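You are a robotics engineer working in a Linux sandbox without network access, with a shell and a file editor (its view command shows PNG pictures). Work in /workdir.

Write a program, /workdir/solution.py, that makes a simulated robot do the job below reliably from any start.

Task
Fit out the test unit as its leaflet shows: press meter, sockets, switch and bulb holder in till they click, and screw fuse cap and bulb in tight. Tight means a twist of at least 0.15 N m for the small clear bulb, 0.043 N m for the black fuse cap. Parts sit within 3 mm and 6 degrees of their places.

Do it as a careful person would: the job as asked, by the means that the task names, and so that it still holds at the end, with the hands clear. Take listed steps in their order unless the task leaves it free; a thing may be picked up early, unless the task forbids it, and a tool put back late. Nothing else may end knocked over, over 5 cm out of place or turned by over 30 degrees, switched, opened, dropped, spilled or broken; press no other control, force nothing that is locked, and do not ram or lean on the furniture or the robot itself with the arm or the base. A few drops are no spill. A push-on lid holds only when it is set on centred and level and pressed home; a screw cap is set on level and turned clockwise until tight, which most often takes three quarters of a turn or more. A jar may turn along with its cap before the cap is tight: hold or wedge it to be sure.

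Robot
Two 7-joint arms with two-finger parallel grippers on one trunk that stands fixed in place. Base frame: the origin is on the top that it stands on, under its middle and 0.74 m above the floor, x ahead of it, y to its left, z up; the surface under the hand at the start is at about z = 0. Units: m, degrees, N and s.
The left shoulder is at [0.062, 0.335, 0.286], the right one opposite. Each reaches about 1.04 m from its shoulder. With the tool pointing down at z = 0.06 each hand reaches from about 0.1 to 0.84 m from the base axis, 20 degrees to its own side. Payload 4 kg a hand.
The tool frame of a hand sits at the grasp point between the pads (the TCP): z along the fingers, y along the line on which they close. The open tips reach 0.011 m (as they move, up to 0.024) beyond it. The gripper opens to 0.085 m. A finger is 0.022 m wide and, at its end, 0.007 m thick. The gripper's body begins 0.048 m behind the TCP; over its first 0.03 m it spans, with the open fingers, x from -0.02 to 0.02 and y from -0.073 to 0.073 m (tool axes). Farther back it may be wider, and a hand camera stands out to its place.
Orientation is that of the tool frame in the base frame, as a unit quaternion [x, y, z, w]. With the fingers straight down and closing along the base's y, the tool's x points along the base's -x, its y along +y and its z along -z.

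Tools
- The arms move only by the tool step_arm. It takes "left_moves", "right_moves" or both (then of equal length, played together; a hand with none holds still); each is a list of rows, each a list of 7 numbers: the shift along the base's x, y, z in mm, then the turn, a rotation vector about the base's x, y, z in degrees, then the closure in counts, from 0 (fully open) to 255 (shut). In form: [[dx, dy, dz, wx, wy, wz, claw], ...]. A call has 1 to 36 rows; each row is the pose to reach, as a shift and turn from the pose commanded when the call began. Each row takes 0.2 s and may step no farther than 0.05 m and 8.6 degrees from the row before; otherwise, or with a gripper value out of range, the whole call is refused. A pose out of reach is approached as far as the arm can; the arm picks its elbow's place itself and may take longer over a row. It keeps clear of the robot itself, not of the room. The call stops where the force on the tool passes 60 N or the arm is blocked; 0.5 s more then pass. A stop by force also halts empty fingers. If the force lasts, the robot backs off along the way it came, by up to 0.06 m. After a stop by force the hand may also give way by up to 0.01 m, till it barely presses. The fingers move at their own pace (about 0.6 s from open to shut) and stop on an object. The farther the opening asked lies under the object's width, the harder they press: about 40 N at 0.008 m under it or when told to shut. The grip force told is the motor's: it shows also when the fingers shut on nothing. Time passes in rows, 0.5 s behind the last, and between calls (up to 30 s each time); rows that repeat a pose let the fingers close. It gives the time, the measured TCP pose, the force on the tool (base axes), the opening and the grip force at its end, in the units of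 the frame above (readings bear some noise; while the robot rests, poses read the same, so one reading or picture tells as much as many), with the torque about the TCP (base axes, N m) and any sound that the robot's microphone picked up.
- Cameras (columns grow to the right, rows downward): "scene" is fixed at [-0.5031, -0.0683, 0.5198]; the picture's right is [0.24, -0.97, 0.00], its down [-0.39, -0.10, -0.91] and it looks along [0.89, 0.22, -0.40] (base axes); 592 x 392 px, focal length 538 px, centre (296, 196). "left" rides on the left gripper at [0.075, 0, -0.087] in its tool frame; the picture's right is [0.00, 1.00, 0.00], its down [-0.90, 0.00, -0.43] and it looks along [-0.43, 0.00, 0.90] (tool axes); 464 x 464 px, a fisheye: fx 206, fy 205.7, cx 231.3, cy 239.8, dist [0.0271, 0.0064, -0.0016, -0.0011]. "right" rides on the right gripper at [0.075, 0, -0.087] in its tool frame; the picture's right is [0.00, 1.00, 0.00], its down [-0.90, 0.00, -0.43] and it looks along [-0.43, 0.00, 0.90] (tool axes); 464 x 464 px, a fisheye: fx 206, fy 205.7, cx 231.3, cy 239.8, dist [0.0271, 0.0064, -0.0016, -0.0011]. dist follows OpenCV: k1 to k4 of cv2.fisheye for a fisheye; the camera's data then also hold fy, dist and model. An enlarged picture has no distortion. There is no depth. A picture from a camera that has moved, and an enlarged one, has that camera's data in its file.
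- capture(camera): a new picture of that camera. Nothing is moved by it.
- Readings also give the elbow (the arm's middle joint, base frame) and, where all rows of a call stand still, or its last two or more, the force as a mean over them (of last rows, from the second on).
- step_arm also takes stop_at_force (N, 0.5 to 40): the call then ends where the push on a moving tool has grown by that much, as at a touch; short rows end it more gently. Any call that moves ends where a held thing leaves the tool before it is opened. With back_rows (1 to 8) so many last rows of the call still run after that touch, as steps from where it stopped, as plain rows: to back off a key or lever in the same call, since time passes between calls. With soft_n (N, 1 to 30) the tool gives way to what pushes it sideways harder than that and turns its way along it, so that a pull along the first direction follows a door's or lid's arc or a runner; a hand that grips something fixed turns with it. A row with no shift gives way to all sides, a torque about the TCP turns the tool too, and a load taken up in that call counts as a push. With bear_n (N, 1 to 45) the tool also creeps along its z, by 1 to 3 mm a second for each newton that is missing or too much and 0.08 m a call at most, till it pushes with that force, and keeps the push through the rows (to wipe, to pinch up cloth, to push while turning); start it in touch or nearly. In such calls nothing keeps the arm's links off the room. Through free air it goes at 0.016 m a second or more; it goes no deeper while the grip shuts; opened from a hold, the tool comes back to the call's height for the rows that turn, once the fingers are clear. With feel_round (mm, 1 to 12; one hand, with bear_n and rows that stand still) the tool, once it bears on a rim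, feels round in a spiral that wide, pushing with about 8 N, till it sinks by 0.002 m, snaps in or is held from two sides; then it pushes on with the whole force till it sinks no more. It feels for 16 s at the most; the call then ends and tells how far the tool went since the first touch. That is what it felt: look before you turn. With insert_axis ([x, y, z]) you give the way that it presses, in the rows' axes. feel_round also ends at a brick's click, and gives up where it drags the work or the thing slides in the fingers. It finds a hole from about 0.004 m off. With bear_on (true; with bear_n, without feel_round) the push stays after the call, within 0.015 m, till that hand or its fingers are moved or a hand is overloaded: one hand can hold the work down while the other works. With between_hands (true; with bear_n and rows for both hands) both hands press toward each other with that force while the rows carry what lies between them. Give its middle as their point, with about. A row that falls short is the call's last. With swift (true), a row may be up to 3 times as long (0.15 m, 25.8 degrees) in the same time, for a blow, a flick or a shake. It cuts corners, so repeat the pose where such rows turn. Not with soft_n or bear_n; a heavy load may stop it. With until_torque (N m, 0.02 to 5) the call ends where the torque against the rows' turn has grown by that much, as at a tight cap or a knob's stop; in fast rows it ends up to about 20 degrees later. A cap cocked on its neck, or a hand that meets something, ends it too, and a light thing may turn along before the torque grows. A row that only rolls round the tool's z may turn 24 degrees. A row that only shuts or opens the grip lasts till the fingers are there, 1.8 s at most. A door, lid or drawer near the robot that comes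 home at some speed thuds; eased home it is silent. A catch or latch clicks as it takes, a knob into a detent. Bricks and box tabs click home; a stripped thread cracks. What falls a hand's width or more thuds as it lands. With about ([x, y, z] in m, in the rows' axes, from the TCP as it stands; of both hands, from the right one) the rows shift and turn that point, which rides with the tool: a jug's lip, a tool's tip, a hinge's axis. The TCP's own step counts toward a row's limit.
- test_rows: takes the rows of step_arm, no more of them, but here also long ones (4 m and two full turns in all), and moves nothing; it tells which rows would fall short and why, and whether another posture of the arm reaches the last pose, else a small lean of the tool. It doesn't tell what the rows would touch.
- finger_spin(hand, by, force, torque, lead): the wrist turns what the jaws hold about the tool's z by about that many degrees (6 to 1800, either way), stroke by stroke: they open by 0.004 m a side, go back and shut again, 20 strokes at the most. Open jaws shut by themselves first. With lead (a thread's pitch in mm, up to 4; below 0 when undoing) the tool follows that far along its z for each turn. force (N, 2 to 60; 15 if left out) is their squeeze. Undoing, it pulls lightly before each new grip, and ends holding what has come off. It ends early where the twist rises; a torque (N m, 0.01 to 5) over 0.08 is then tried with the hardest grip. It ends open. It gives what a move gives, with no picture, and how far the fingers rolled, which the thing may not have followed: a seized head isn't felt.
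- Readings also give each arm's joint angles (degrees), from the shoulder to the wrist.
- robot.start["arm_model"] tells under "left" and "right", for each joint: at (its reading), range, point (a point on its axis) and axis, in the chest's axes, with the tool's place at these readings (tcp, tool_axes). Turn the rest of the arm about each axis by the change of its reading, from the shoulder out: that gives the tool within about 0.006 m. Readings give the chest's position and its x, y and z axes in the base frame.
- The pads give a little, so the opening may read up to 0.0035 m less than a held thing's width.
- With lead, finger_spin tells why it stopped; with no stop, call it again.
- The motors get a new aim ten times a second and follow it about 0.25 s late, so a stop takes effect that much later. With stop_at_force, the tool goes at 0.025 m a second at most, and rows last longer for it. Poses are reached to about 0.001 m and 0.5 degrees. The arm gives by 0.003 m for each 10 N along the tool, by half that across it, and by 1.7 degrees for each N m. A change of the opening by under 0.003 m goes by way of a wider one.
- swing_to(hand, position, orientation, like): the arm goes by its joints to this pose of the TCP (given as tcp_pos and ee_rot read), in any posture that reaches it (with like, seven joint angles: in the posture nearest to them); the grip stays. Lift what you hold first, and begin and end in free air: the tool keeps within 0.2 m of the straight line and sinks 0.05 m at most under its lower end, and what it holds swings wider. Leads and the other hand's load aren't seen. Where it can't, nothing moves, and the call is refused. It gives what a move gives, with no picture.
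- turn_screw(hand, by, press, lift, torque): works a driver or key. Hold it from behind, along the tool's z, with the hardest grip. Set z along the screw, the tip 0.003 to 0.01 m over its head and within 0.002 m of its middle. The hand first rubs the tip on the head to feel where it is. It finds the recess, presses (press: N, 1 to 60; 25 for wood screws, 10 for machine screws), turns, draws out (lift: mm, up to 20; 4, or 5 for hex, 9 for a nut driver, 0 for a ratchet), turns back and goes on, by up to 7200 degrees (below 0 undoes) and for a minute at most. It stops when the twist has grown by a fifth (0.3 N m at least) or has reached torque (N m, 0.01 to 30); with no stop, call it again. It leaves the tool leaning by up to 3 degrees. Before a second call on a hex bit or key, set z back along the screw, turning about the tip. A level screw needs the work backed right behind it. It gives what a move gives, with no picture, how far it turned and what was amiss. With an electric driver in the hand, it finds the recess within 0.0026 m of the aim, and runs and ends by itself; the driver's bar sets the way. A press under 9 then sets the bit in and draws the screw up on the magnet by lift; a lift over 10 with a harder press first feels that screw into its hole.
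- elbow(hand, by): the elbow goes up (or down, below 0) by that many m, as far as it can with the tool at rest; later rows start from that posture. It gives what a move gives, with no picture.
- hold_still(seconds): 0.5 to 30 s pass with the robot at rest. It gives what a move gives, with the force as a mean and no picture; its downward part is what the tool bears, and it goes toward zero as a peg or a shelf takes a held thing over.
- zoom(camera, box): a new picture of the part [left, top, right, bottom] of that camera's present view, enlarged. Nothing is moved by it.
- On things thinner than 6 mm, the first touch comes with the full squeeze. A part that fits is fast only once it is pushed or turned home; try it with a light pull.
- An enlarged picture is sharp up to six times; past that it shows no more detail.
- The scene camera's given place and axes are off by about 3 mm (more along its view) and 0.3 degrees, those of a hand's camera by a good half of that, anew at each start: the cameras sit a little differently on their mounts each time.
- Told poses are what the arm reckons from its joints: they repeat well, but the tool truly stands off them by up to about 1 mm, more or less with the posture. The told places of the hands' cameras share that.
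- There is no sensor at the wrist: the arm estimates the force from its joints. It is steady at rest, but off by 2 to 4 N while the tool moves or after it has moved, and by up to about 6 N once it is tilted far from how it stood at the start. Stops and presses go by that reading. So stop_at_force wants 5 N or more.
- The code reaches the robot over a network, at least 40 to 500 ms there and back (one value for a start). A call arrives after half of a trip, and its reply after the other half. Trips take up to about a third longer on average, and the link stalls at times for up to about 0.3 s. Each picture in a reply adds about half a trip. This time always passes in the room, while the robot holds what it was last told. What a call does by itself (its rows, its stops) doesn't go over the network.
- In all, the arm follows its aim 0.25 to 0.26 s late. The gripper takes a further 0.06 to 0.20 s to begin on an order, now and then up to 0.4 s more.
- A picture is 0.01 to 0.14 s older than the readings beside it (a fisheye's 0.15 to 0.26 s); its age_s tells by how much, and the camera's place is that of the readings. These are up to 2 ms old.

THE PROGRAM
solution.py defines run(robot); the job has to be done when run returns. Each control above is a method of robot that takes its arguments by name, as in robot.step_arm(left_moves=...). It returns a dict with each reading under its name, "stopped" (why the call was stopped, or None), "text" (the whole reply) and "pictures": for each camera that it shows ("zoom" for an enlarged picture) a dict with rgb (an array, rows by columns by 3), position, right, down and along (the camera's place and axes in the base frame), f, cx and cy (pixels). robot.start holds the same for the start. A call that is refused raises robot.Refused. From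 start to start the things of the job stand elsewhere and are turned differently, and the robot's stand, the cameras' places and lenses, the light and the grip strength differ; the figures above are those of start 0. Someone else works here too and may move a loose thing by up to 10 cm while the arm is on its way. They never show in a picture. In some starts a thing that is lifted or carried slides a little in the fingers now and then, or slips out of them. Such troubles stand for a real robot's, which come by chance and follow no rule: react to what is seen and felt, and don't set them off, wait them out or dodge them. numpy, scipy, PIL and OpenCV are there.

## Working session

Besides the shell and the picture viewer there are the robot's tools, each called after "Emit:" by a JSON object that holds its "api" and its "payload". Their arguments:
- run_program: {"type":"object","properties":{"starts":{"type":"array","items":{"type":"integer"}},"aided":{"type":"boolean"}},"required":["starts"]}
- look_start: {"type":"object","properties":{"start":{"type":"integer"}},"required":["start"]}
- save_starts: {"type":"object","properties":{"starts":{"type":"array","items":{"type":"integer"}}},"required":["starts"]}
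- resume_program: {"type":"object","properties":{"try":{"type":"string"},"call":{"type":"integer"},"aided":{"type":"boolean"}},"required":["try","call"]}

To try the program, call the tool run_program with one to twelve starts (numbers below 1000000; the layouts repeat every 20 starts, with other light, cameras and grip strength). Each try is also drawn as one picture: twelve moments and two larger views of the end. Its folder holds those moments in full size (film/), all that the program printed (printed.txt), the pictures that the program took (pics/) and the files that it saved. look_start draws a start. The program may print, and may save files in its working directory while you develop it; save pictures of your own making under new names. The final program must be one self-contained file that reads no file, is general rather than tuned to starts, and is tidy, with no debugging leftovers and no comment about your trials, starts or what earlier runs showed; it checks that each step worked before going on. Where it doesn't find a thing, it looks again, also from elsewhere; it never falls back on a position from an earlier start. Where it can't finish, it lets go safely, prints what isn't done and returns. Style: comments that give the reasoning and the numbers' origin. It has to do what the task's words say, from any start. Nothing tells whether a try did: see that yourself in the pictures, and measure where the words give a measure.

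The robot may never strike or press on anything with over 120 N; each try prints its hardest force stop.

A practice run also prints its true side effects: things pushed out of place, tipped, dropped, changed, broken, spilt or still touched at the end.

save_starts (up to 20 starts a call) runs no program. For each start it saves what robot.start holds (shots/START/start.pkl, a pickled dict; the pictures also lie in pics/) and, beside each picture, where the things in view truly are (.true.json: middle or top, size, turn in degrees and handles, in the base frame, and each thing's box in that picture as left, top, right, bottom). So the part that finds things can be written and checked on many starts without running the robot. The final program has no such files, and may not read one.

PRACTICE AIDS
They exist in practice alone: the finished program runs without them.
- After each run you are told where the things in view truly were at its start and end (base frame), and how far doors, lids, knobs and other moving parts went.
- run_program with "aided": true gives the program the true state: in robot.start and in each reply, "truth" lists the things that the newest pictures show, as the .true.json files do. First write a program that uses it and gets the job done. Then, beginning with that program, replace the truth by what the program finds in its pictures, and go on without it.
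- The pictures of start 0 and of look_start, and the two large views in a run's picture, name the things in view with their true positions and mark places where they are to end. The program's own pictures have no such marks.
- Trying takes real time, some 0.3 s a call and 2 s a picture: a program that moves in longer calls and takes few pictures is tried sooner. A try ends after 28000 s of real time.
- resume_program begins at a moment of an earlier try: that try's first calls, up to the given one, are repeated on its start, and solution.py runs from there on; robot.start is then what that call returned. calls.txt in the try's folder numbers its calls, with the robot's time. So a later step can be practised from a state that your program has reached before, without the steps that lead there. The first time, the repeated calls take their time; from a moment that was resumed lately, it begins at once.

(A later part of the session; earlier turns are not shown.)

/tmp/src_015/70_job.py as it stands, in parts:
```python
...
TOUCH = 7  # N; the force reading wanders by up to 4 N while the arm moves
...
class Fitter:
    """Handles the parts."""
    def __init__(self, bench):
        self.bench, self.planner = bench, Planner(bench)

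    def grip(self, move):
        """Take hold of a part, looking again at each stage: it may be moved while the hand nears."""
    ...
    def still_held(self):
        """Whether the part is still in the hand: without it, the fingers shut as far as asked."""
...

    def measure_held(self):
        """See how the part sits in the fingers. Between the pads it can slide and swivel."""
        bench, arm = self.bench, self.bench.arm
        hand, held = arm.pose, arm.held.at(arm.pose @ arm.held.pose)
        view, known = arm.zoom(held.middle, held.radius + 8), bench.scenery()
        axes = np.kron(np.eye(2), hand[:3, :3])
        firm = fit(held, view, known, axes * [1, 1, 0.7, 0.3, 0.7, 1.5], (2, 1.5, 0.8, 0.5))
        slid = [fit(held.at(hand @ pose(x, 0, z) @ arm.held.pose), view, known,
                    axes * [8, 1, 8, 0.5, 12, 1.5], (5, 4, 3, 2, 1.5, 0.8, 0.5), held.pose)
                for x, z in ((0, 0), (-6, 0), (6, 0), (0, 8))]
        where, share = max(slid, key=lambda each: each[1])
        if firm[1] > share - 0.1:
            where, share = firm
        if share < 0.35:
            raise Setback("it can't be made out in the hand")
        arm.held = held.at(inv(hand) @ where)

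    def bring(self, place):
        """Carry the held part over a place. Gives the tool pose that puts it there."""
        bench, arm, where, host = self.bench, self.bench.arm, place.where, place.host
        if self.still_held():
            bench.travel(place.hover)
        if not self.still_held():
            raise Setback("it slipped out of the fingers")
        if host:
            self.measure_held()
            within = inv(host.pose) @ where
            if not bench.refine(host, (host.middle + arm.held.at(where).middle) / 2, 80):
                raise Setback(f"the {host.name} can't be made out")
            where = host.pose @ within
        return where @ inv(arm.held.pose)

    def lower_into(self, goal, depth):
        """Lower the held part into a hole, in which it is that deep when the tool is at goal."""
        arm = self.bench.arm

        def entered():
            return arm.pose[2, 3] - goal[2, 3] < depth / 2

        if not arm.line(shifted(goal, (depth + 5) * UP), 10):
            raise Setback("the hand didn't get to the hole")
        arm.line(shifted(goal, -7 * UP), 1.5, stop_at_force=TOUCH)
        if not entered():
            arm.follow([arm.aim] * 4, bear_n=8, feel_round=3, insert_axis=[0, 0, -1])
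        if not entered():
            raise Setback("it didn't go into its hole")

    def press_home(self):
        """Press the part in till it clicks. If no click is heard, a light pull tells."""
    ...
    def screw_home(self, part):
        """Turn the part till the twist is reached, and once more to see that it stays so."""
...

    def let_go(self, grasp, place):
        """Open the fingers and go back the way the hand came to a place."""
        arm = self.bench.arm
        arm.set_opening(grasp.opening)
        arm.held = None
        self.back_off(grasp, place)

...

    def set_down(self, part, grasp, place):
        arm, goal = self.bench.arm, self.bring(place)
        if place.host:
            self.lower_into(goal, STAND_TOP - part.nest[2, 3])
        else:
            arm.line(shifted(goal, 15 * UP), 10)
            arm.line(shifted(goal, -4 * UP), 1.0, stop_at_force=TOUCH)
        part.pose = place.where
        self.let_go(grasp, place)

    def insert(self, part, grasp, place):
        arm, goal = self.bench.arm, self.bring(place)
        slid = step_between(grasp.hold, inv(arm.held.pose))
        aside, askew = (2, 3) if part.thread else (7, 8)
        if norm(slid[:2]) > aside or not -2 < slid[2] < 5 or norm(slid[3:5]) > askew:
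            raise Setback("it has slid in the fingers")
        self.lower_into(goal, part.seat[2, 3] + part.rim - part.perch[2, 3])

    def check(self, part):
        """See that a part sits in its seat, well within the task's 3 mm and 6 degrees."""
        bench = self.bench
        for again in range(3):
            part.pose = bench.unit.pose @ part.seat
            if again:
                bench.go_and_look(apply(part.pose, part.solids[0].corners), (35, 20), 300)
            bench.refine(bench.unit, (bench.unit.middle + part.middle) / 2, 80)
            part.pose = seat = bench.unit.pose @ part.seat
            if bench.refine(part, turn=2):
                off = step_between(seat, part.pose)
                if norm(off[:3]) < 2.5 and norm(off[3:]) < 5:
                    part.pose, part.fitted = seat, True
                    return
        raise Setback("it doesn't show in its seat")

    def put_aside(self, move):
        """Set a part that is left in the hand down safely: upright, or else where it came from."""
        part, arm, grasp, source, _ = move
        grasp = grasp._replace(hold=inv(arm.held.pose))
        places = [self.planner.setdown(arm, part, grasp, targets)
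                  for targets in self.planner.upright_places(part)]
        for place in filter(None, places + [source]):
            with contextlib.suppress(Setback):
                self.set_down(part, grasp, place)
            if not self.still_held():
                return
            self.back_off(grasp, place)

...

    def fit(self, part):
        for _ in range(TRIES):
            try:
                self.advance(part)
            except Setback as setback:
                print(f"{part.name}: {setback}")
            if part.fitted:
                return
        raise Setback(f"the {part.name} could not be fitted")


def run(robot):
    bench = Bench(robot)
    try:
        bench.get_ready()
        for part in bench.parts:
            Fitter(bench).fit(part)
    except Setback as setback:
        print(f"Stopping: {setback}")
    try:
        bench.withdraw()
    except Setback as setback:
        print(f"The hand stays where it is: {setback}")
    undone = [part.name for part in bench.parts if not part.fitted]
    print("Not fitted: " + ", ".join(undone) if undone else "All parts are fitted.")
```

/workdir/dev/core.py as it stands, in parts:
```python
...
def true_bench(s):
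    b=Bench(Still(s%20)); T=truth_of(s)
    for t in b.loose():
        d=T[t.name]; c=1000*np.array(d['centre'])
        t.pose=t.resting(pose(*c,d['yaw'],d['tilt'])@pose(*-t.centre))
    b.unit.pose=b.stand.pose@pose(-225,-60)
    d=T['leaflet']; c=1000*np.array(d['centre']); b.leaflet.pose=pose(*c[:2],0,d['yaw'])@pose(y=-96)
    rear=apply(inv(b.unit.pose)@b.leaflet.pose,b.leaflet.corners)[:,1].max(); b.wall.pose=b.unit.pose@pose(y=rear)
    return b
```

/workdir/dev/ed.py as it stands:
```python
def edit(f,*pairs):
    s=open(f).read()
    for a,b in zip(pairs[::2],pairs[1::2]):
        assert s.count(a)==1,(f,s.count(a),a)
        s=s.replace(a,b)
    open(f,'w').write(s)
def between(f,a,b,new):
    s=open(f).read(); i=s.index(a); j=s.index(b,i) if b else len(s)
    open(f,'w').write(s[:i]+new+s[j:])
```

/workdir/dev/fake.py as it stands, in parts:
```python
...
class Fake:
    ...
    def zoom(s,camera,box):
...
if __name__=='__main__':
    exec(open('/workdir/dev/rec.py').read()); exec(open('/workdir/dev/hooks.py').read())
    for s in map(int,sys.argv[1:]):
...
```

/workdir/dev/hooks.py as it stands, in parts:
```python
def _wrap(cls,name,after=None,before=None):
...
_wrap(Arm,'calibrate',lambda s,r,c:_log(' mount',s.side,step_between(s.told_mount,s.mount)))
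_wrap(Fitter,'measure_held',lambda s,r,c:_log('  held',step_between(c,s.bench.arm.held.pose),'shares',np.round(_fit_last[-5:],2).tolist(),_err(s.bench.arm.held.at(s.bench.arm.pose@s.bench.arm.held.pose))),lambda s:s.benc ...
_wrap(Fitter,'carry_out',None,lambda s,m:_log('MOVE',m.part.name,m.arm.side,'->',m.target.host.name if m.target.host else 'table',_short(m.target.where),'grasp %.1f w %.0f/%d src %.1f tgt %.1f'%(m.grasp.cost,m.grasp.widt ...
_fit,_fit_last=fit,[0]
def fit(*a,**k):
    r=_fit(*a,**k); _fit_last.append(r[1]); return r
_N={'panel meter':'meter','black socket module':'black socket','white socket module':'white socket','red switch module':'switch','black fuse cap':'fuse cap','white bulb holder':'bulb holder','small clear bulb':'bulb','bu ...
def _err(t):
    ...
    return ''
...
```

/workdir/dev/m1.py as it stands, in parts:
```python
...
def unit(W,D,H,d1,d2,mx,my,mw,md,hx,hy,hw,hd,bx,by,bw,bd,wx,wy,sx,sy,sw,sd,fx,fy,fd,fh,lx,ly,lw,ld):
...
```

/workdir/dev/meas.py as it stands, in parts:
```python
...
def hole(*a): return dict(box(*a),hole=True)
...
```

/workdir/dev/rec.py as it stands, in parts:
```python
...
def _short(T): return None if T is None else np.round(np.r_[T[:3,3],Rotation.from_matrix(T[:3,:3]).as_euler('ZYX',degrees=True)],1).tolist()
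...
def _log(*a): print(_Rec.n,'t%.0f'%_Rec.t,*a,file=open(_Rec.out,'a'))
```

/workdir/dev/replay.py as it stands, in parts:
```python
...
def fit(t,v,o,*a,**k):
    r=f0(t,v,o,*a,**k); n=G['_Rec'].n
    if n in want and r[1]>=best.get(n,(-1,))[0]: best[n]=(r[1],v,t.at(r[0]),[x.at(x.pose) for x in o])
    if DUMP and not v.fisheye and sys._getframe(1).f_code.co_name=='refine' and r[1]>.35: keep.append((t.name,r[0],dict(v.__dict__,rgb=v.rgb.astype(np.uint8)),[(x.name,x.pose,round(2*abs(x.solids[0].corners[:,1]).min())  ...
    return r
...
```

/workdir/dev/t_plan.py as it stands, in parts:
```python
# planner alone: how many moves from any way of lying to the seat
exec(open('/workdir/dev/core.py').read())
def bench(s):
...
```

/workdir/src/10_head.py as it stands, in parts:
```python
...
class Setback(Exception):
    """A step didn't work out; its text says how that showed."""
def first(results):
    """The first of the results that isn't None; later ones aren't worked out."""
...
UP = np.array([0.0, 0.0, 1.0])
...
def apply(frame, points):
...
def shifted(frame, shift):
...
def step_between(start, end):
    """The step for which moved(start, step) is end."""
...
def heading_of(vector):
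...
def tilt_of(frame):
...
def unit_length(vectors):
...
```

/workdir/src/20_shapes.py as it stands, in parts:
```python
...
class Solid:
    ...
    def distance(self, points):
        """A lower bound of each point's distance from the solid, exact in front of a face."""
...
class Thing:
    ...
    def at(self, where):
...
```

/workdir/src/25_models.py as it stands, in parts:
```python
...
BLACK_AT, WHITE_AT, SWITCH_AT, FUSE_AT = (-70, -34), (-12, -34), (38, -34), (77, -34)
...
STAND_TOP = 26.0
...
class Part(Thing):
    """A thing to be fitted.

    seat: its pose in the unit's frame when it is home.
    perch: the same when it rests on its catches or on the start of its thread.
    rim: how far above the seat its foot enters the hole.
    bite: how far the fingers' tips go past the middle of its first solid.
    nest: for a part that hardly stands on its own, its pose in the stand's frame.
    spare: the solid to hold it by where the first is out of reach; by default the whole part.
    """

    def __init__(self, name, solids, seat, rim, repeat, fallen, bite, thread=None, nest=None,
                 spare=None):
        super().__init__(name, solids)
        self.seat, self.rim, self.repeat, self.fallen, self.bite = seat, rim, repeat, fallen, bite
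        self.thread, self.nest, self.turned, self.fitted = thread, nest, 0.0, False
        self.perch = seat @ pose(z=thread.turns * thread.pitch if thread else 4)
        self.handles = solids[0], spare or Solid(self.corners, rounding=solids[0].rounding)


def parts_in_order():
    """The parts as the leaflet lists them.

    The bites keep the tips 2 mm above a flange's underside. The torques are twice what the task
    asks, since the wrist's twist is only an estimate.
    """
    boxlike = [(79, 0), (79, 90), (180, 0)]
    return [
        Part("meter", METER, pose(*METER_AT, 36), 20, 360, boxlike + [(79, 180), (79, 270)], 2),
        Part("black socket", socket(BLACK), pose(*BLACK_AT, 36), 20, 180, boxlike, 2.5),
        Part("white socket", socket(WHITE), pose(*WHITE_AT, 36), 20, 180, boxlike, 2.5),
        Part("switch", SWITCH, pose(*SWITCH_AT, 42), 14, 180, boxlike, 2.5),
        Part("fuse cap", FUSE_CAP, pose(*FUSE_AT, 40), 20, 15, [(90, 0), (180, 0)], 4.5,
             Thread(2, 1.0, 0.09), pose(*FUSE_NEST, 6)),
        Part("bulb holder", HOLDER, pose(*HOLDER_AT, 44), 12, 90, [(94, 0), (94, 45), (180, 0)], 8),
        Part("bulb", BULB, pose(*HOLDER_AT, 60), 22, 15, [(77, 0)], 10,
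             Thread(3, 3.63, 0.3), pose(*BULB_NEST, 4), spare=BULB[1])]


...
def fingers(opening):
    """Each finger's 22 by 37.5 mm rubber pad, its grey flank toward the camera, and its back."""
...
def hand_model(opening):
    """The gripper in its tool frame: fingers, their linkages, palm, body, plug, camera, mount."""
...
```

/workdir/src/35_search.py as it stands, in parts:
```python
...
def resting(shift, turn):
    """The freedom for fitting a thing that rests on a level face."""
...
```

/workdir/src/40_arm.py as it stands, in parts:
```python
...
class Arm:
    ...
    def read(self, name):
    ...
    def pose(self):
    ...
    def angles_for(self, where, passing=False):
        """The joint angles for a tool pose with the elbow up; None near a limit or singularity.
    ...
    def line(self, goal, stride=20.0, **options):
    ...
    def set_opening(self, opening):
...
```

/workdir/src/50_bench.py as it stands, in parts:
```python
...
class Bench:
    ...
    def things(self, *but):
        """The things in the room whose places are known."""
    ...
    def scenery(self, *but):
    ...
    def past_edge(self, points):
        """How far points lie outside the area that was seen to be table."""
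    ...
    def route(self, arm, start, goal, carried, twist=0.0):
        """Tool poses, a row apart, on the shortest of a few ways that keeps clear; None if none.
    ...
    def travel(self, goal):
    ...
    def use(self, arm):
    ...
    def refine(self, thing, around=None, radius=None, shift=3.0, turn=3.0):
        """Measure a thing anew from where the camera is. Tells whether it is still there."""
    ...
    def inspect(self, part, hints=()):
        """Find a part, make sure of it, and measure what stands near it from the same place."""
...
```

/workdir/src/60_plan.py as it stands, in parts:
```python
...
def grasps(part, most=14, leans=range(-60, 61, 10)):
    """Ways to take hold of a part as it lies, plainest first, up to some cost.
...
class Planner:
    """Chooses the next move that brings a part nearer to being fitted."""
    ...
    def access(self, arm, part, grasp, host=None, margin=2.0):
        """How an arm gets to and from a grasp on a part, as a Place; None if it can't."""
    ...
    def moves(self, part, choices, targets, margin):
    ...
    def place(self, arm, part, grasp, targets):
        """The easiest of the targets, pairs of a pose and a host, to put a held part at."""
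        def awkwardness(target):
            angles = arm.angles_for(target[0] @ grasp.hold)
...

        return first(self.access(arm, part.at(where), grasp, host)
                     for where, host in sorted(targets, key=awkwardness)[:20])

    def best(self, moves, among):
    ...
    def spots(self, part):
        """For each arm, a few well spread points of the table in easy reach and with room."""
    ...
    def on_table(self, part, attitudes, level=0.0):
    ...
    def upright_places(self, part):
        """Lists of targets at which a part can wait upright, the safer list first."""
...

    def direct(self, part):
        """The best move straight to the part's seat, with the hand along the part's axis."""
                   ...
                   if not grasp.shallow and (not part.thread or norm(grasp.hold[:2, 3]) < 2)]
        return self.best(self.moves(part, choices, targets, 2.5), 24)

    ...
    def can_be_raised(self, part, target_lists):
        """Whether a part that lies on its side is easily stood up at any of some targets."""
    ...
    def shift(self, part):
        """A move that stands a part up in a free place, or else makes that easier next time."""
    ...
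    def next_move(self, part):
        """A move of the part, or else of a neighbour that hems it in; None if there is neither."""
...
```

```bash
cd /workdir && python - <<'E'
exec(open('dev/ed.py').read())
between('src/60_plan.py','    def spots','    def on_table','''    def spots(self, part):
        """For each arm, a few well spread points of the table in easy reach and with room."""
        bench = self.bench
        points = np.array(list(itertools.product(range(60, 660, 15), range(-400, 560, 15), [10.0])))
        room = -bench.past_edge(points)
        for thing in bench.things(part, bench.table):
            for solid in thing.solids:
                room = np.minimum(room, solid.distance(apply(inv(thing.pose), points)))
        usable = room > part.radius + 5
        for arm in 3 * bench.arms:
            stretch = abs(norm(points[:, :2] - arm.shoulder[:2], axis=1) - 480)
            merit = np.where(usable & (stretch < 200), np.minimum(room, 90) - 0.1 * stretch, -np.inf)
            if np.isfinite(merit.max()):
                spot = points[merit.argmax()]
                usable &= norm(points - spot, axis=1) > 70
                yield spot

''')
E
cat > /tmp/d1.py <<'E'
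import sys; sys.argv=['x','starts']
exec(open('/workdir/dev/t_plan.py').read())
b=bench(16); p=b.parts[0]; pl=Planner(b); p.pose=p.resting(pose(452,232,0,0,79)); print([s.round() for s in pl.spots(p)])
U=list(pl.upright_places(p))
T=pl.on_table(p,[pose(pitch=79)])
for w,_ in T[:24]:
    p.pose=w
    if pl.can_be_raised(p,U):
        M=list(itertools.islice(pl.moves(p,grasps(p,8),U[0],5),8)); r=[(int(b.route(m.arm,m.arm.hub,m.source.hover,[hand_model(54)]) is not None),int(b.route(m.arm,m.source.hover,m.target.hover,[hand_model(54),p.at(inv(m.grasp.hold))]) is not None)) for m in M[:2]]
        m=M[0]; print(r,m.arm.side,m.arm.angles_for(m.source.hover).round(),m.arm.angles_for(m.target.hover).round())
E
export OMP_NUM_THREADS=1 OPENBLAS_NUM_THREADS=1; python /tmp/d1.py
```

```text
[array([ 360., -235.,   10.]), array([510., 500.,  10.]), array([ 300., -175.,   10.]), array([525., 245.,  10.]), array([105.,  65.,  10.]), array([510., 425.,  10.])]
[(1, 1), (1, 1)] left [-73.  41.   0.  93.  42.  30. -77.] [ 37.  57.   0.  80. -37.  80. -33.]
[(1, 1), (1, 1)] left [ 33.  63.   0.  49. -18. 104. -26.] [ -75.   45.    0.  100.   80.   27. -117.]
[(1, 1), (1, 1)] left [ 41.  54.   0.  72. -29.  84. -38.] [ -75.   45.    0.  100.   80.   27. -117.]
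[(1, 1), (1, 1)] left [ 41.  39.   0.  97. -36.  57. 125.] [ 37.  57.   0.  80. -37.  80. -33.]
[(1, 1), (1, 1)] left [ 41.  31.   0. 114. -53.  36. 115.] [ 37.  57.   0.  80. -37.  80. -33.]
[(1, 1), (1, 1)] left [ -3.  31.   0. 126.  87.  35.  37.] [ -75.   45.    0.  100.   80.   27. -117.]
[(1, 1), (1, 1)] left [  -0.   36.    0.  104.   42.   49. -121.] [ 37.  57.   0.  80. -37.  80. -33.]
[(1, 1), (1, 1)] left [-2. 50.  0. 81. 34. 76. 42.] [ -75.   45.    0.  100.   80.   27. -117.]
[(1, 1), (1, 1)] left [ 5. 60.  0. 57. 22. 97. 31.] [ -75.   45.    0.  100.   80.   27. -117.]
```

```bash
cd /workdir && python - <<'E'
exec(open('dev/ed.py').read())
edit('src/60_plan.py',''' is not None
                    and (target.host is self.bench.unit or tilt_of(target.where) > 10
                         or self.direct(part.at(target.where))))
''',''' is not None)
''','''        return first(self.access(arm, part.at(where), grasp, host)
                     for where, host in sorted(targets, key=awkwardness)[:20])
''','''        for where, host in sorted(targets, key=awkwardness)[:30]:
            place = self.access(arm, part.at(where), grasp, host)
            # A part is only stood where it can be taken straight to its seat from.
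            if place and (host is self.bench.unit or tilt_of(where) > 10
                          or self.direct(part.at(where), among=2)):
                return place
        return None
''','def direct(self, part):','def direct(self, part, among=24):','targets, 2.5), 24)','targets, 2.5), among)',
'''            merit = np.where(usable & (stretch < 200), np.minimum(room, 90) - 0.1 * stretch, -np.inf)
            if np.isfinite(merit.max()):
''','''            merit = np.minimum(room, 90) - 0.1 * stretch - 0.03 * norm(points - part.middle, axis=1)
            merit[~usable | (stretch > 200)] = -np.inf
            if np.isfinite(merit.max()):
''')
between('src/70_job.py','    def measure_held','    def lower_into','''    def measure_held(self):
        """See how the part sits in the fingers. Tells whether it could be made out.

        Between the pads it can swivel, and slide, mostly downward. Matches are compared by the
        length of outline found, not by its share, which also grows if a faint piece is hidden.
        """
        bench, arm = self.bench, self.bench.arm
        hand, held = arm.pose, arm.held.at(arm.pose @ arm.held.pose)
        view, known = arm.zoom(held.middle, held.radius + 10), bench.scenery()
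        axes = np.kron(np.eye(2), pose(yaw=heading_of(hand[:3, 1]) - 90)[:3, :3])
        firm = fit(held, view, known, axes * [1, 1, 0.7, 0.3, 0.7, 1.5], (2, 1.5, 0.8, 0.5))
        slid = max((fit(held.at(shifted(held.pose, axes[:3, :3] @ [x, 0, -z])), view, known,
                        axes * [3, 1, 8, 0.5, 10, 1.5], (5, 4, 3, 2, 1.5, 0.8, 0.5), held.pose)
                    for x, z in ((0, 0), (-5, 3), (5, 3), (0, 7))), key=lambda each: each.found)
        match = slid if slid.found > 1.15 * firm.found else firm
        if match.share > 0.4:
            arm.held = held.at(inv(hand) @ match.where)
        return match.share > 0.4

    def bring(self, grasp, place):
        """Carry the held part over a place. Gives the tool pose that puts it there."""
        bench, arm, where, host = self.bench, self.bench.arm, place.where, place.host
        if self.still_held():
            bench.travel(place.hover)
        if not self.still_held():
            raise Setback("it slipped out of the fingers")
        if not self.measure_held() and host:
            raise Setback("it can't be made out in the hand")
        # The hand makes up for a little sliding, except that a thread must stay on the wrist's axis.
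        slid = abs(step_between(grasp.hold, inv(arm.held.pose)))
        aside, askew = (2.5, 4) if arm.held.thread and host is bench.unit else (7, 8)
        if norm(slid[:2]) > aside or slid[2] > 5 or norm(slid[3:5]) > askew:
            raise Setback("it has slid in the fingers")
        if host:
            within = inv(host.pose) @ where
            if not bench.refine(host, (host.middle + arm.held.at(where).middle) / 2, 80):
                raise Setback(f"the {host.name} can't be made out")
            where = host.pose @ within
        return where @ inv(arm.held.pose)

''')
edit('src/70_job.py','''        arm, goal = self.bench.arm, self.bring(place)
        if place.host:
            self.lower_into(goal, STAND_TOP - part.nest[2, 3])
        else:
            arm.line(shifted(goal, 15 * UP), 10)
            arm.line(shifted(goal, -4 * UP), 1.0, stop_at_force=TOUCH)
''','''        arm, goal = self.bench.arm, self.bring(grasp, place)
        if place.host:
            self.lower_into(goal, STAND_TOP - part.nest[2, 3])
        else:
            arm.line(shifted(goal, 15 * UP), 10)
            arm.line(shifted(goal, -2 * UP), 1.0, stop_at_force=TOUCH)
''')
between('src/70_job.py','    def insert','    def check','')
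between('src/70_job.py','    def put_aside','    def fit(','''    def put_aside(self, part, grasp):
        """Set a part that is left in the hand down safely: upright, or else as it hangs."""
        arm, planner = self.bench.arm, self.planner
        hanging = part.at(arm.pose @ arm.held.pose)
        for targets in [*planner.upright_places(hanging), planner.on_table(hanging, [hanging.pose])]:
            grasp = grasp._replace(hold=inv(arm.held.pose))
            place = planner.place(arm, part, grasp, targets)
            if place:
                with contextlib.suppress(Setback):
                    self.set_down(part, grasp, place)
                self.back_off(grasp, place)
                if not self.still_held():
                    return
        # With nowhere to go, it is lowered onto whatever is below rather than dropped.
        above = arm.aim
        arm.shift(-above[2, 3] * UP, 2, stop_at_force=TOUCH)
        self.let_go(grasp)
        arm.line(above)

    def carry_out(self, move):
        """Make a move. However it ends, the hand is empty and in free air afterwards."""
        bench, (part, arm, grasp, source, target) = self.bench, move
        bench.use(arm)
        arm.set_opening(grasp.opening)
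        bench.travel(source.hover)
        near = source
        try:
            self.grip(move)
            # A part that has dropped into its own hole stays in it.
            if target.host is not bench.unit or norm(step_between(source.where, target.where)) > 10:
                self.back_off(grasp, source)
                near = target
                if target.host is not bench.unit:
                    self.set_down(part, grasp, target)
                    return
                self.lower_into(self.bring(grasp, target), part.lead_in)
            if part.thread:
                self.screw_home(part)
            else:
                self.press_home()
            self.let_go(grasp)
        finally:
            self.last_touched = [np.r_[arm.pose[:2, 3], 20.0]]
            if not self.still_held():
                self.let_go(grasp)
            self.back_off(grasp, near)
            if self.still_held():
                self.put_aside(part, grasp)
        self.check(part)

    def advance(self, part):
        """Make one move with a part, or with a neighbour that hems it in."""
        self.bench.inspect(part, self.last_touched)
        move = self.planner.next_move(part)
        if not move:
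            raise Setback("no hand can get at it")
        try:
            self.carry_out(move)
        except Setback:
            self.planner.failed.append(move)
            raise

''')
between('src/70_job.py','    def let_go','    def set_down','''    def let_go(self, grasp):
        self.bench.arm.set_opening(grasp.opening)
        self.bench.arm.held = None

    def back_off(self, grasp, place):
        """Go back the way the hand came to a place, as far as it isn't back already."""
        arm = self.bench.arm
        way = unit_length(place.hover[:3, 3] - (place.where @ grasp.hold)[:3, 3])
        left = way @ (place.hover[:3, 3] - arm.aim[:3, 3])
        if left > 2 and norm(np.cross(way, place.hover[:3, 3] - arm.aim[:3, 3])) < 40:
            arm.shift(left * way)

''')
edit('src/70_job.py','''Planner(bench)
''','''Planner(bench)
        self.last_touched = []  # where to look first for a part that is lost
''','''        for part in bench.parts:
            Fitter(bench).fit(part)
''','''        for part in bench.parts:
            Fitter(bench).fit(part)
''')
edit('src/25_models.py','''    rim: how far above the seat its foot enters the hole.
''','''    lead_in: how deep its foot is in the hole when it is perched.
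''','seat, rim, repeat, fallen, bite, thread=None, nest=None,','seat, lead_in, repeat, fallen, bite, thread=None, nest=None,',
'''        self.seat, self.rim, self.repeat, self.fallen, self.bite = seat, rim, repeat, fallen, bite
        self.thread, self.nest, self.turned, self.fitted = thread, nest, 0.0, False
''','''        self.seat, self.lead_in, self.repeat, self.fallen = seat, lead_in, repeat, fallen
        self.bite, self.thread, self.nest = bite, thread, nest
        self.turned, self.fitted = 0.0, False
''','36), 20, 360','36), 16, 360','(*BLACK_AT, 36), 20','(*BLACK_AT, 36), 16','(*WHITE_AT, 36), 20','(*WHITE_AT, 36), 16','42), 14,','42), 10,','40), 20, 15','40), 18, 15','44), 12, 90','44), 8, 90','60), 22, 15','60), 11, 15')
edit('dev/hooks.py',open('dev/hooks.py').read().split('\n')[8]+'\n','''_wrap(Bench,'identify',lambda s,r,c,P,*g:_log('   rec',len(P),P[0].centre.round(),r[0].name,'%.2f'%r[0].merit,np.round(_short(r[0].pose)),_err(r[0])))
''',"'shares',np.round(_fit_last[-5:],2).tolist()","r,[(m.found,round(m.share,2)) for m in _matches[-5:]].__repr__().replace('np.int64','').replace('np.float64','').replace('(','').replace(')','')","_fit_last.append(r[1]); return r","_fit_last.append(r.share); _matches.append(r); return r","_fit,_fit_last=fit,[0]","_fit,_fit_last,_matches=fit,[0],[]")
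edit('dev/replay.py','r[1]>=best','r[-1]>=best','best[n]=(r[1],','best[n]=(r[-1],','r[1]>.35','r[-1]>.35')
edit('dev/core.py',"    b.unit.pose=b.stand","    if s%20==5: p=b.parts[6]; p.pose=p.resting(pose(372,-32,0,-21.6,77))\n    b.unit.pose=b.stand")
E
export OMP_NUM_THREADS=1 OPENBLAS_NUM_THREADS=1; (timeout 550 python dev/t_plan.py fall 1 8 9 10 > /tmp/a.txt 2>&1 & timeout 550 python dev/fake.py 5 8 19 > /tmp/b.txt 2>&1; wait); wc -l /tmp/a.txt; cat /tmp/a.txt | grep -E "LOOP|STUCK|Error|\) .*\) .*\) .*\) .*\)| [3-9][0-9]s"; tail -30 /tmp/b.txt
```

```text
60 /tmp/a.txt
1 10 black socket 79 0 [387. 154.  16.] gap4 r79(5.3,3,1) r79(0.7,1,1) r79(0.7,1,1) r79(0.7,1,1) r79(0.7,1,1) r79(0.7,1,1) LOOP 47s
1 0 fuse cap 90 0 [ 241. -129.    9.] gap-0 l90(6.0,4,1) l90(0.7,1,1) l90(0.7,1,1) l90(0.7,1,1) l90(0.7,1,1) l90(0.7,1,1) LOOP 53s
1 3 bulb holder 180 0 [219. 202.  18.] gap2 r180(5.2,2,1) r110(1.3,1,1) l94(0.0,1,2) r0(2.7,2,2) lU(0.0,1,1) 13s
10 10 switch 79 0 [ 207. -147.    9.] gap2 r79(2.6,3,1) r79(0.7,1,1) r79(0.7,1,1) r79(0.7,1,1) r79(0.7,1,1) r79(0.7,1,1) LOOP 63s
    ~~~~~~~~~~~^^^^^^^^^^^^^^
TypeError: Fitter.let_go() takes 2 positional arguments but 3 were given

During handling of the above exception, another exception occurred:

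Traceback (most recent call last):
  File "/workdir/dev/fake.py", line 83, in <module>
    print('== start',s); t0=time.process_time(); R=Fake(s); run(R,False); print('   calls',R.n,'pics',R.pics,'time',round(R.t),'cpu',round(time.process_time()-t0),'least gap',round(R.least,1),'moves',[' '.join(l.split('[')[0].split()[3:]) for l in open(_Rec.out) if 'MOVE' in l and '> unit' not in l],flush=True)
                                                            ~~~^^^^^^^^^
  File "<string>", line 31, in run
  File "/workdir/src/70_job.py", line 243, in run
    Fitter(bench).fit(part)
    ~~~~~~~~~~~~~~~~~^^^^^^
  File "/workdir/src/70_job.py", line 230, in fit
    self.advance(part)
    ~~~~~~~~~~~~^^^^^^
  File "/workdir/src/70_job.py", line 222, in advance
    self.carry_out(move)
    ~~~~~~~~~~~~~~^^^^^^
  File "<string>", line 5, in g
  File "/workdir/src/70_job.py", line 212, in carry_out
    self.put_aside(part, grasp)
    ~~~~~~~~~~~~~~^^^^^^^^^^^^^
  File "/workdir/src/70_job.py", line 174, in put_aside
    self.set_down(part, grasp, place)
    ~~~~~~~~~~~~~^^^^^^^^^^^^^^^^^^^^
  File "/workdir/src/70_job.py", line 147, in set_down
    self.let_go(grasp, place)
    ~~~~~~~~~~~^^^^^^^^^^^^^^
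TypeError: Fitter.let_go() takes 2 positional arguments but 3 were given
```

```bash
cd /workdir && wc -l src/*.py && cat src/70_job.py
```

```text
   95 src/10_head.py
  147 src/20_shapes.py
  152 src/25_models.py
  151 src/30_vision.py
  123 src/35_search.py
  186 src/40_arm.py
  389 src/50_bench.py
  201 src/60_plan.py
  251 src/70_job.py
 1695 total
# ---------------------------------------------------------------------------------------- the job

TOUCH = 7  # N; the force reading wanders by up to 4 N while the arm moves
PRESS = 18  # N; the catches give at about 10 N, and parts slide in the grip from 22 N on
TRIES = 12  # moves and setbacks allowed for each part


class Fitter:
    """Handles the parts."""

    def __init__(self, bench):
        self.bench, self.planner = bench, Planner(bench)
        self.last_touched = []  # where to look first for a part that is lost

    def grip(self, move):
        """Take hold of a part, looking again at each stage: it may be moved while the hand nears."""
        bench, (part, arm, grasp, source, _) = self.bench, move
        for stage in range(3):
            # Once the fingers are round it, they may hide too much of it for a measurement.
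            there = bench.refine(part) or stage and not bench.is_gone(part)
            if not there or norm(step_between(source.where, part.pose)[:3]) > 8:
                part.pose = None
                raise Setback("it is no longer where it was seen")
            goal = part.pose @ grasp.hold
            if stage and norm(step_between(arm.aim, goal)[:3]) < 1.2:
                break
            if not arm.line(goal, 5, stop_at_force=TOUCH):
                raise Setback("the hand didn't get down to it")
        # Glass gets about two thirds of the full squeeze, which comes 8 mm under the width.
        arm.set_opening(grasp.width - 6.5 if part.solids[0].colour == GLASS else 0)
        if arm.width < 10 or grasp.square and abs(arm.width - grasp.width + 0.5) > 3:
            part.pose = None
            raise Setback("the fingers didn't close on it")
        held = inv(arm.pose) @ part.pose
        held[1, 3] = inv(grasp.hold)[1, 3]  # the closing fingers centre it between them
        arm.held, part.pose = part.at(held), None

    def still_held(self):
        """Whether the part is still in the hand: without it, the fingers shut as far as asked."""
        arm = self.bench.arm
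        if arm.held and arm.width < np.interp(-arm.closure, np.negative(COUNTS), OPENINGS) + 2:
            arm.held = None
        return bool(arm.held)

    def measure_held(self):
        """See how the part sits in the fingers. Tells whether it could be made out.

        Between the pads it can swivel, and slide, mostly downward. Matches are compared by the
        length of outline found, not by its share, which also grows if a faint piece is hidden.
        """
        bench, arm = self.bench, self.bench.arm
        hand, held = arm.pose, arm.held.at(arm.pose @ arm.held.pose)
        view, known = arm.zoom(held.middle, held.radius + 10), bench.scenery()
        axes = np.kron(np.eye(2), pose(yaw=heading_of(hand[:3, 1]) - 90)[:3, :3])
        firm = fit(held, view, known, axes * [1, 1, 0.7, 0.3, 0.7, 1.5], (2, 1.5, 0.8, 0.5))
        slid = max((fit(held.at(shifted(held.pose, axes[:3, :3] @ [x, 0, -z])), view, known,
                        axes * [3, 1, 8, 0.5, 10, 1.5], (5, 4, 3, 2, 1.5, 0.8, 0.5), held.pose)
                    for x, z in ((0, 0), (-5, 3), (5, 3), (0, 7))), key=lambda each: each.found)
        match = slid if slid.found > 1.15 * firm.found else firm
        if match.share > 0.4:
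            arm.held = held.at(inv(hand) @ match.where)
        return match.share > 0.4

    def bring(self, grasp, place):
        """Carry the held part over a place. Gives the tool pose that puts it there."""
        bench, arm, where, host = self.bench, self.bench.arm, place.where, place.host
        if self.still_held():
            bench.travel(place.hover)
        if not self.still_held():
            raise Setback("it slipped out of the fingers")
        if not self.measure_held() and host:
            raise Setback("it can't be made out in the hand")
        # The hand makes up for a little sliding, except that a thread must stay on the wrist's axis.
        slid = abs(step_between(grasp.hold, inv(arm.held.pose)))
        aside, askew = (2.5, 4) if arm.held.thread and host is bench.unit else (7, 8)
        if norm(slid[:2]) > aside or slid[2] > 5 or norm(slid[3:5]) > askew:
            raise Setback("it has slid in the fingers")
        if host:
            within = inv(host.pose) @ where
            if not bench.refine(host, (host.middle + arm.held.at(where).middle) / 2, 80):
                raise Setback(f"the {host.name} can't be made out")
            where = host.pose @ within
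        return where @ inv(arm.held.pose)

    def lower_into(self, goal, depth):
        """Lower the held part into a hole, in which it is that deep when the tool is at goal."""
        arm = self.bench.arm

        def entered():
            return arm.pose[2, 3] - goal[2, 3] < depth / 2

        if not arm.line(shifted(goal, (depth + 5) * UP), 10):
            raise Setback("the hand didn't get to the hole")
        arm.line(shifted(goal, -7 * UP), 1.5, stop_at_force=TOUCH)
        if not entered():
            arm.follow([arm.aim] * 4, bear_n=8, feel_round=3, insert_axis=[0, 0, -1])
        if not entered():
            raise Setback("it didn't go into its hole")

    def press_home(self):
        """Press the part in till it clicks. If no click is heard, a light pull tells."""
        arm = self.bench.arm
        clicked = "snap" in arm.reading["text"]
        for _ in range(2):
            arm.shift(-18 * UP, 1.0, stop_at_force=PRESS)
            clicked |= "snap" in arm.reading["text"]
            if clicked:
                return
        pressed = arm.pose
        arm.shift(7 * UP, 0.7, stop_at_force=TOUCH)
        if arm.pose[2, 3] - pressed[2, 3] > 1.5:
            raise Setback("it didn't click in")

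    def screw_home(self, part):
        """Turn the part till the twist is reached, and once more to see that it stays so."""
        arm, thread = self.bench.arm, part.thread
        arm.held = None  # the hole carries it from here on
        for _ in range(6):
            text = arm.act("finger_spin", hand=arm.side, by=360 * (thread.turns + 1), force=15,
                           torque=thread.torque, lead=thread.pitch)["text"]
            rolled = float(re.search(r"rolled: (-?[\d.]+)", text)[1])
            part.turned += rolled
            if "torque asked" in text and rolled < 15 and part.turned > 360 * (thread.turns - 0.5):
                return
        raise Setback("it didn't come tight")

    def let_go(self, grasp):
        self.bench.arm.set_opening(grasp.opening)
        self.bench.arm.held = None

    def back_off(self, grasp, place):
        """Go back the way the hand came to a place, as far as it isn't back already."""
        arm = self.bench.arm
        way = unit_length(place.hover[:3, 3] - (place.where @ grasp.hold)[:3, 3])
        left = way @ (place.hover[:3, 3] - arm.aim[:3, 3])
        if left > 2 and norm(np.cross(way, place.hover[:3, 3] - arm.aim[:3, 3])) < 40:
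            arm.shift(left * way)

    def set_down(self, part, grasp, place):
        arm, goal = self.bench.arm, self.bring(grasp, place)
        if place.host:
            self.lower_into(goal, STAND_TOP - part.nest[2, 3])
        else:
            arm.line(shifted(goal, 15 * UP), 10)
            arm.line(shifted(goal, -2 * UP), 1.0, stop_at_force=TOUCH)
        part.pose = place.where
        self.let_go(grasp, place)

    def check(self, part):
        """See that a part sits in its seat, well within the task's 3 mm and 6 degrees."""
        bench = self.bench
        for again in range(3):
            part.pose = bench.unit.pose @ part.seat
            if again:
                bench.go_and_look(apply(part.pose, part.solids[0].corners), (35, 20), 300)
            bench.refine(bench.unit, (bench.unit.middle + part.middle) / 2, 80)
            part.pose = seat = bench.unit.pose @ part.seat
            if bench.refine(part, turn=2):
                off = step_between(seat, part.pose)
                if norm(off[:3]) < 2.5 and norm(off[3:]) < 5:
                    part.pose, part.fitted = seat, True
                    return
        raise Setback("it doesn't show in its seat")

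    def put_aside(self, part, grasp):
        """Set a part that is left in the hand down safely: upright, or else as it hangs."""
        arm, planner = self.bench.arm, self.planner
        hanging = part.at(arm.pose @ arm.held.pose)
        for targets in [*planner.upright_places(hanging), planner.on_table(hanging, [hanging.pose])]:
            grasp = grasp._replace(hold=inv(arm.held.pose))
            place = planner.place(arm, part, grasp, targets)
            if place:
                with contextlib.suppress(Setback):
                    self.set_down(part, grasp, place)
                self.back_off(grasp, place)
                if not self.still_held():
                    return
        # With nowhere to go, it is lowered onto whatever is below rather than dropped.
        above = arm.aim
        arm.shift(-above[2, 3] * UP, 2, stop_at_force=TOUCH)
        self.let_go(grasp)
        arm.line(above)

    def carry_out(self, move):
        """Make a move. However it ends, the hand is empty and in free air afterwards."""
        bench, (part, arm, grasp, source, target) = self.bench, move
        bench.use(arm)
        arm.set_opening(grasp.opening)
        bench.travel(source.hover)
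        near = source
        try:
            self.grip(move)
            # A part that has dropped into its own hole stays in it.
            if target.host is not bench.unit or norm(step_between(source.where, target.where)) > 10:
                self.back_off(grasp, source)
                near = target
                if target.host is not bench.unit:
                    self.set_down(part, grasp, target)
                    return
                self.lower_into(self.bring(grasp, target), part.lead_in)
            if part.thread:
                self.screw_home(part)
            else:
                self.press_home()
            self.let_go(grasp)
        finally:
            self.last_touched = [np.r_[arm.pose[:2, 3], 20.0]]
            if not self.still_held():
                self.let_go(grasp)
            self.back_off(grasp, near)
            if self.still_held():
                self.put_aside(part, grasp)
        self.check(part)

    def advance(self, part):
        """Make one move with a part, or with a neighbour that hems it in."""
        self.bench.inspect(part, self.last_touched)
        move = self.planner.next_move(part)
        if not move:
            raise Setback("no hand can get at it")
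        try:
            self.carry_out(move)
        except Setback:
            self.planner.failed.append(move)
            raise

    def fit(self, part):
        for _ in range(TRIES):
            try:
                self.advance(part)
            except Setback as setback:
                print(f"{part.name}: {setback}")
            if part.fitted:
                return
        raise Setback(f"the {part.name} could not be fitted")


def run(robot):
    bench = Bench(robot)
    try:
        bench.get_ready()
        for part in bench.parts:
            Fitter(bench).fit(part)
    except Setback as setback:
        print(f"Stopping: {setback}")
    try:
        bench.withdraw()
    except Setback as setback:
        print(f"The hand stays where it is: {setback}")
    undone = [part.name for part in bench.parts if not part.fitted]
    print("Not fitted: " + ", ".join(undone) if undone else "All parts are fitted.")
```

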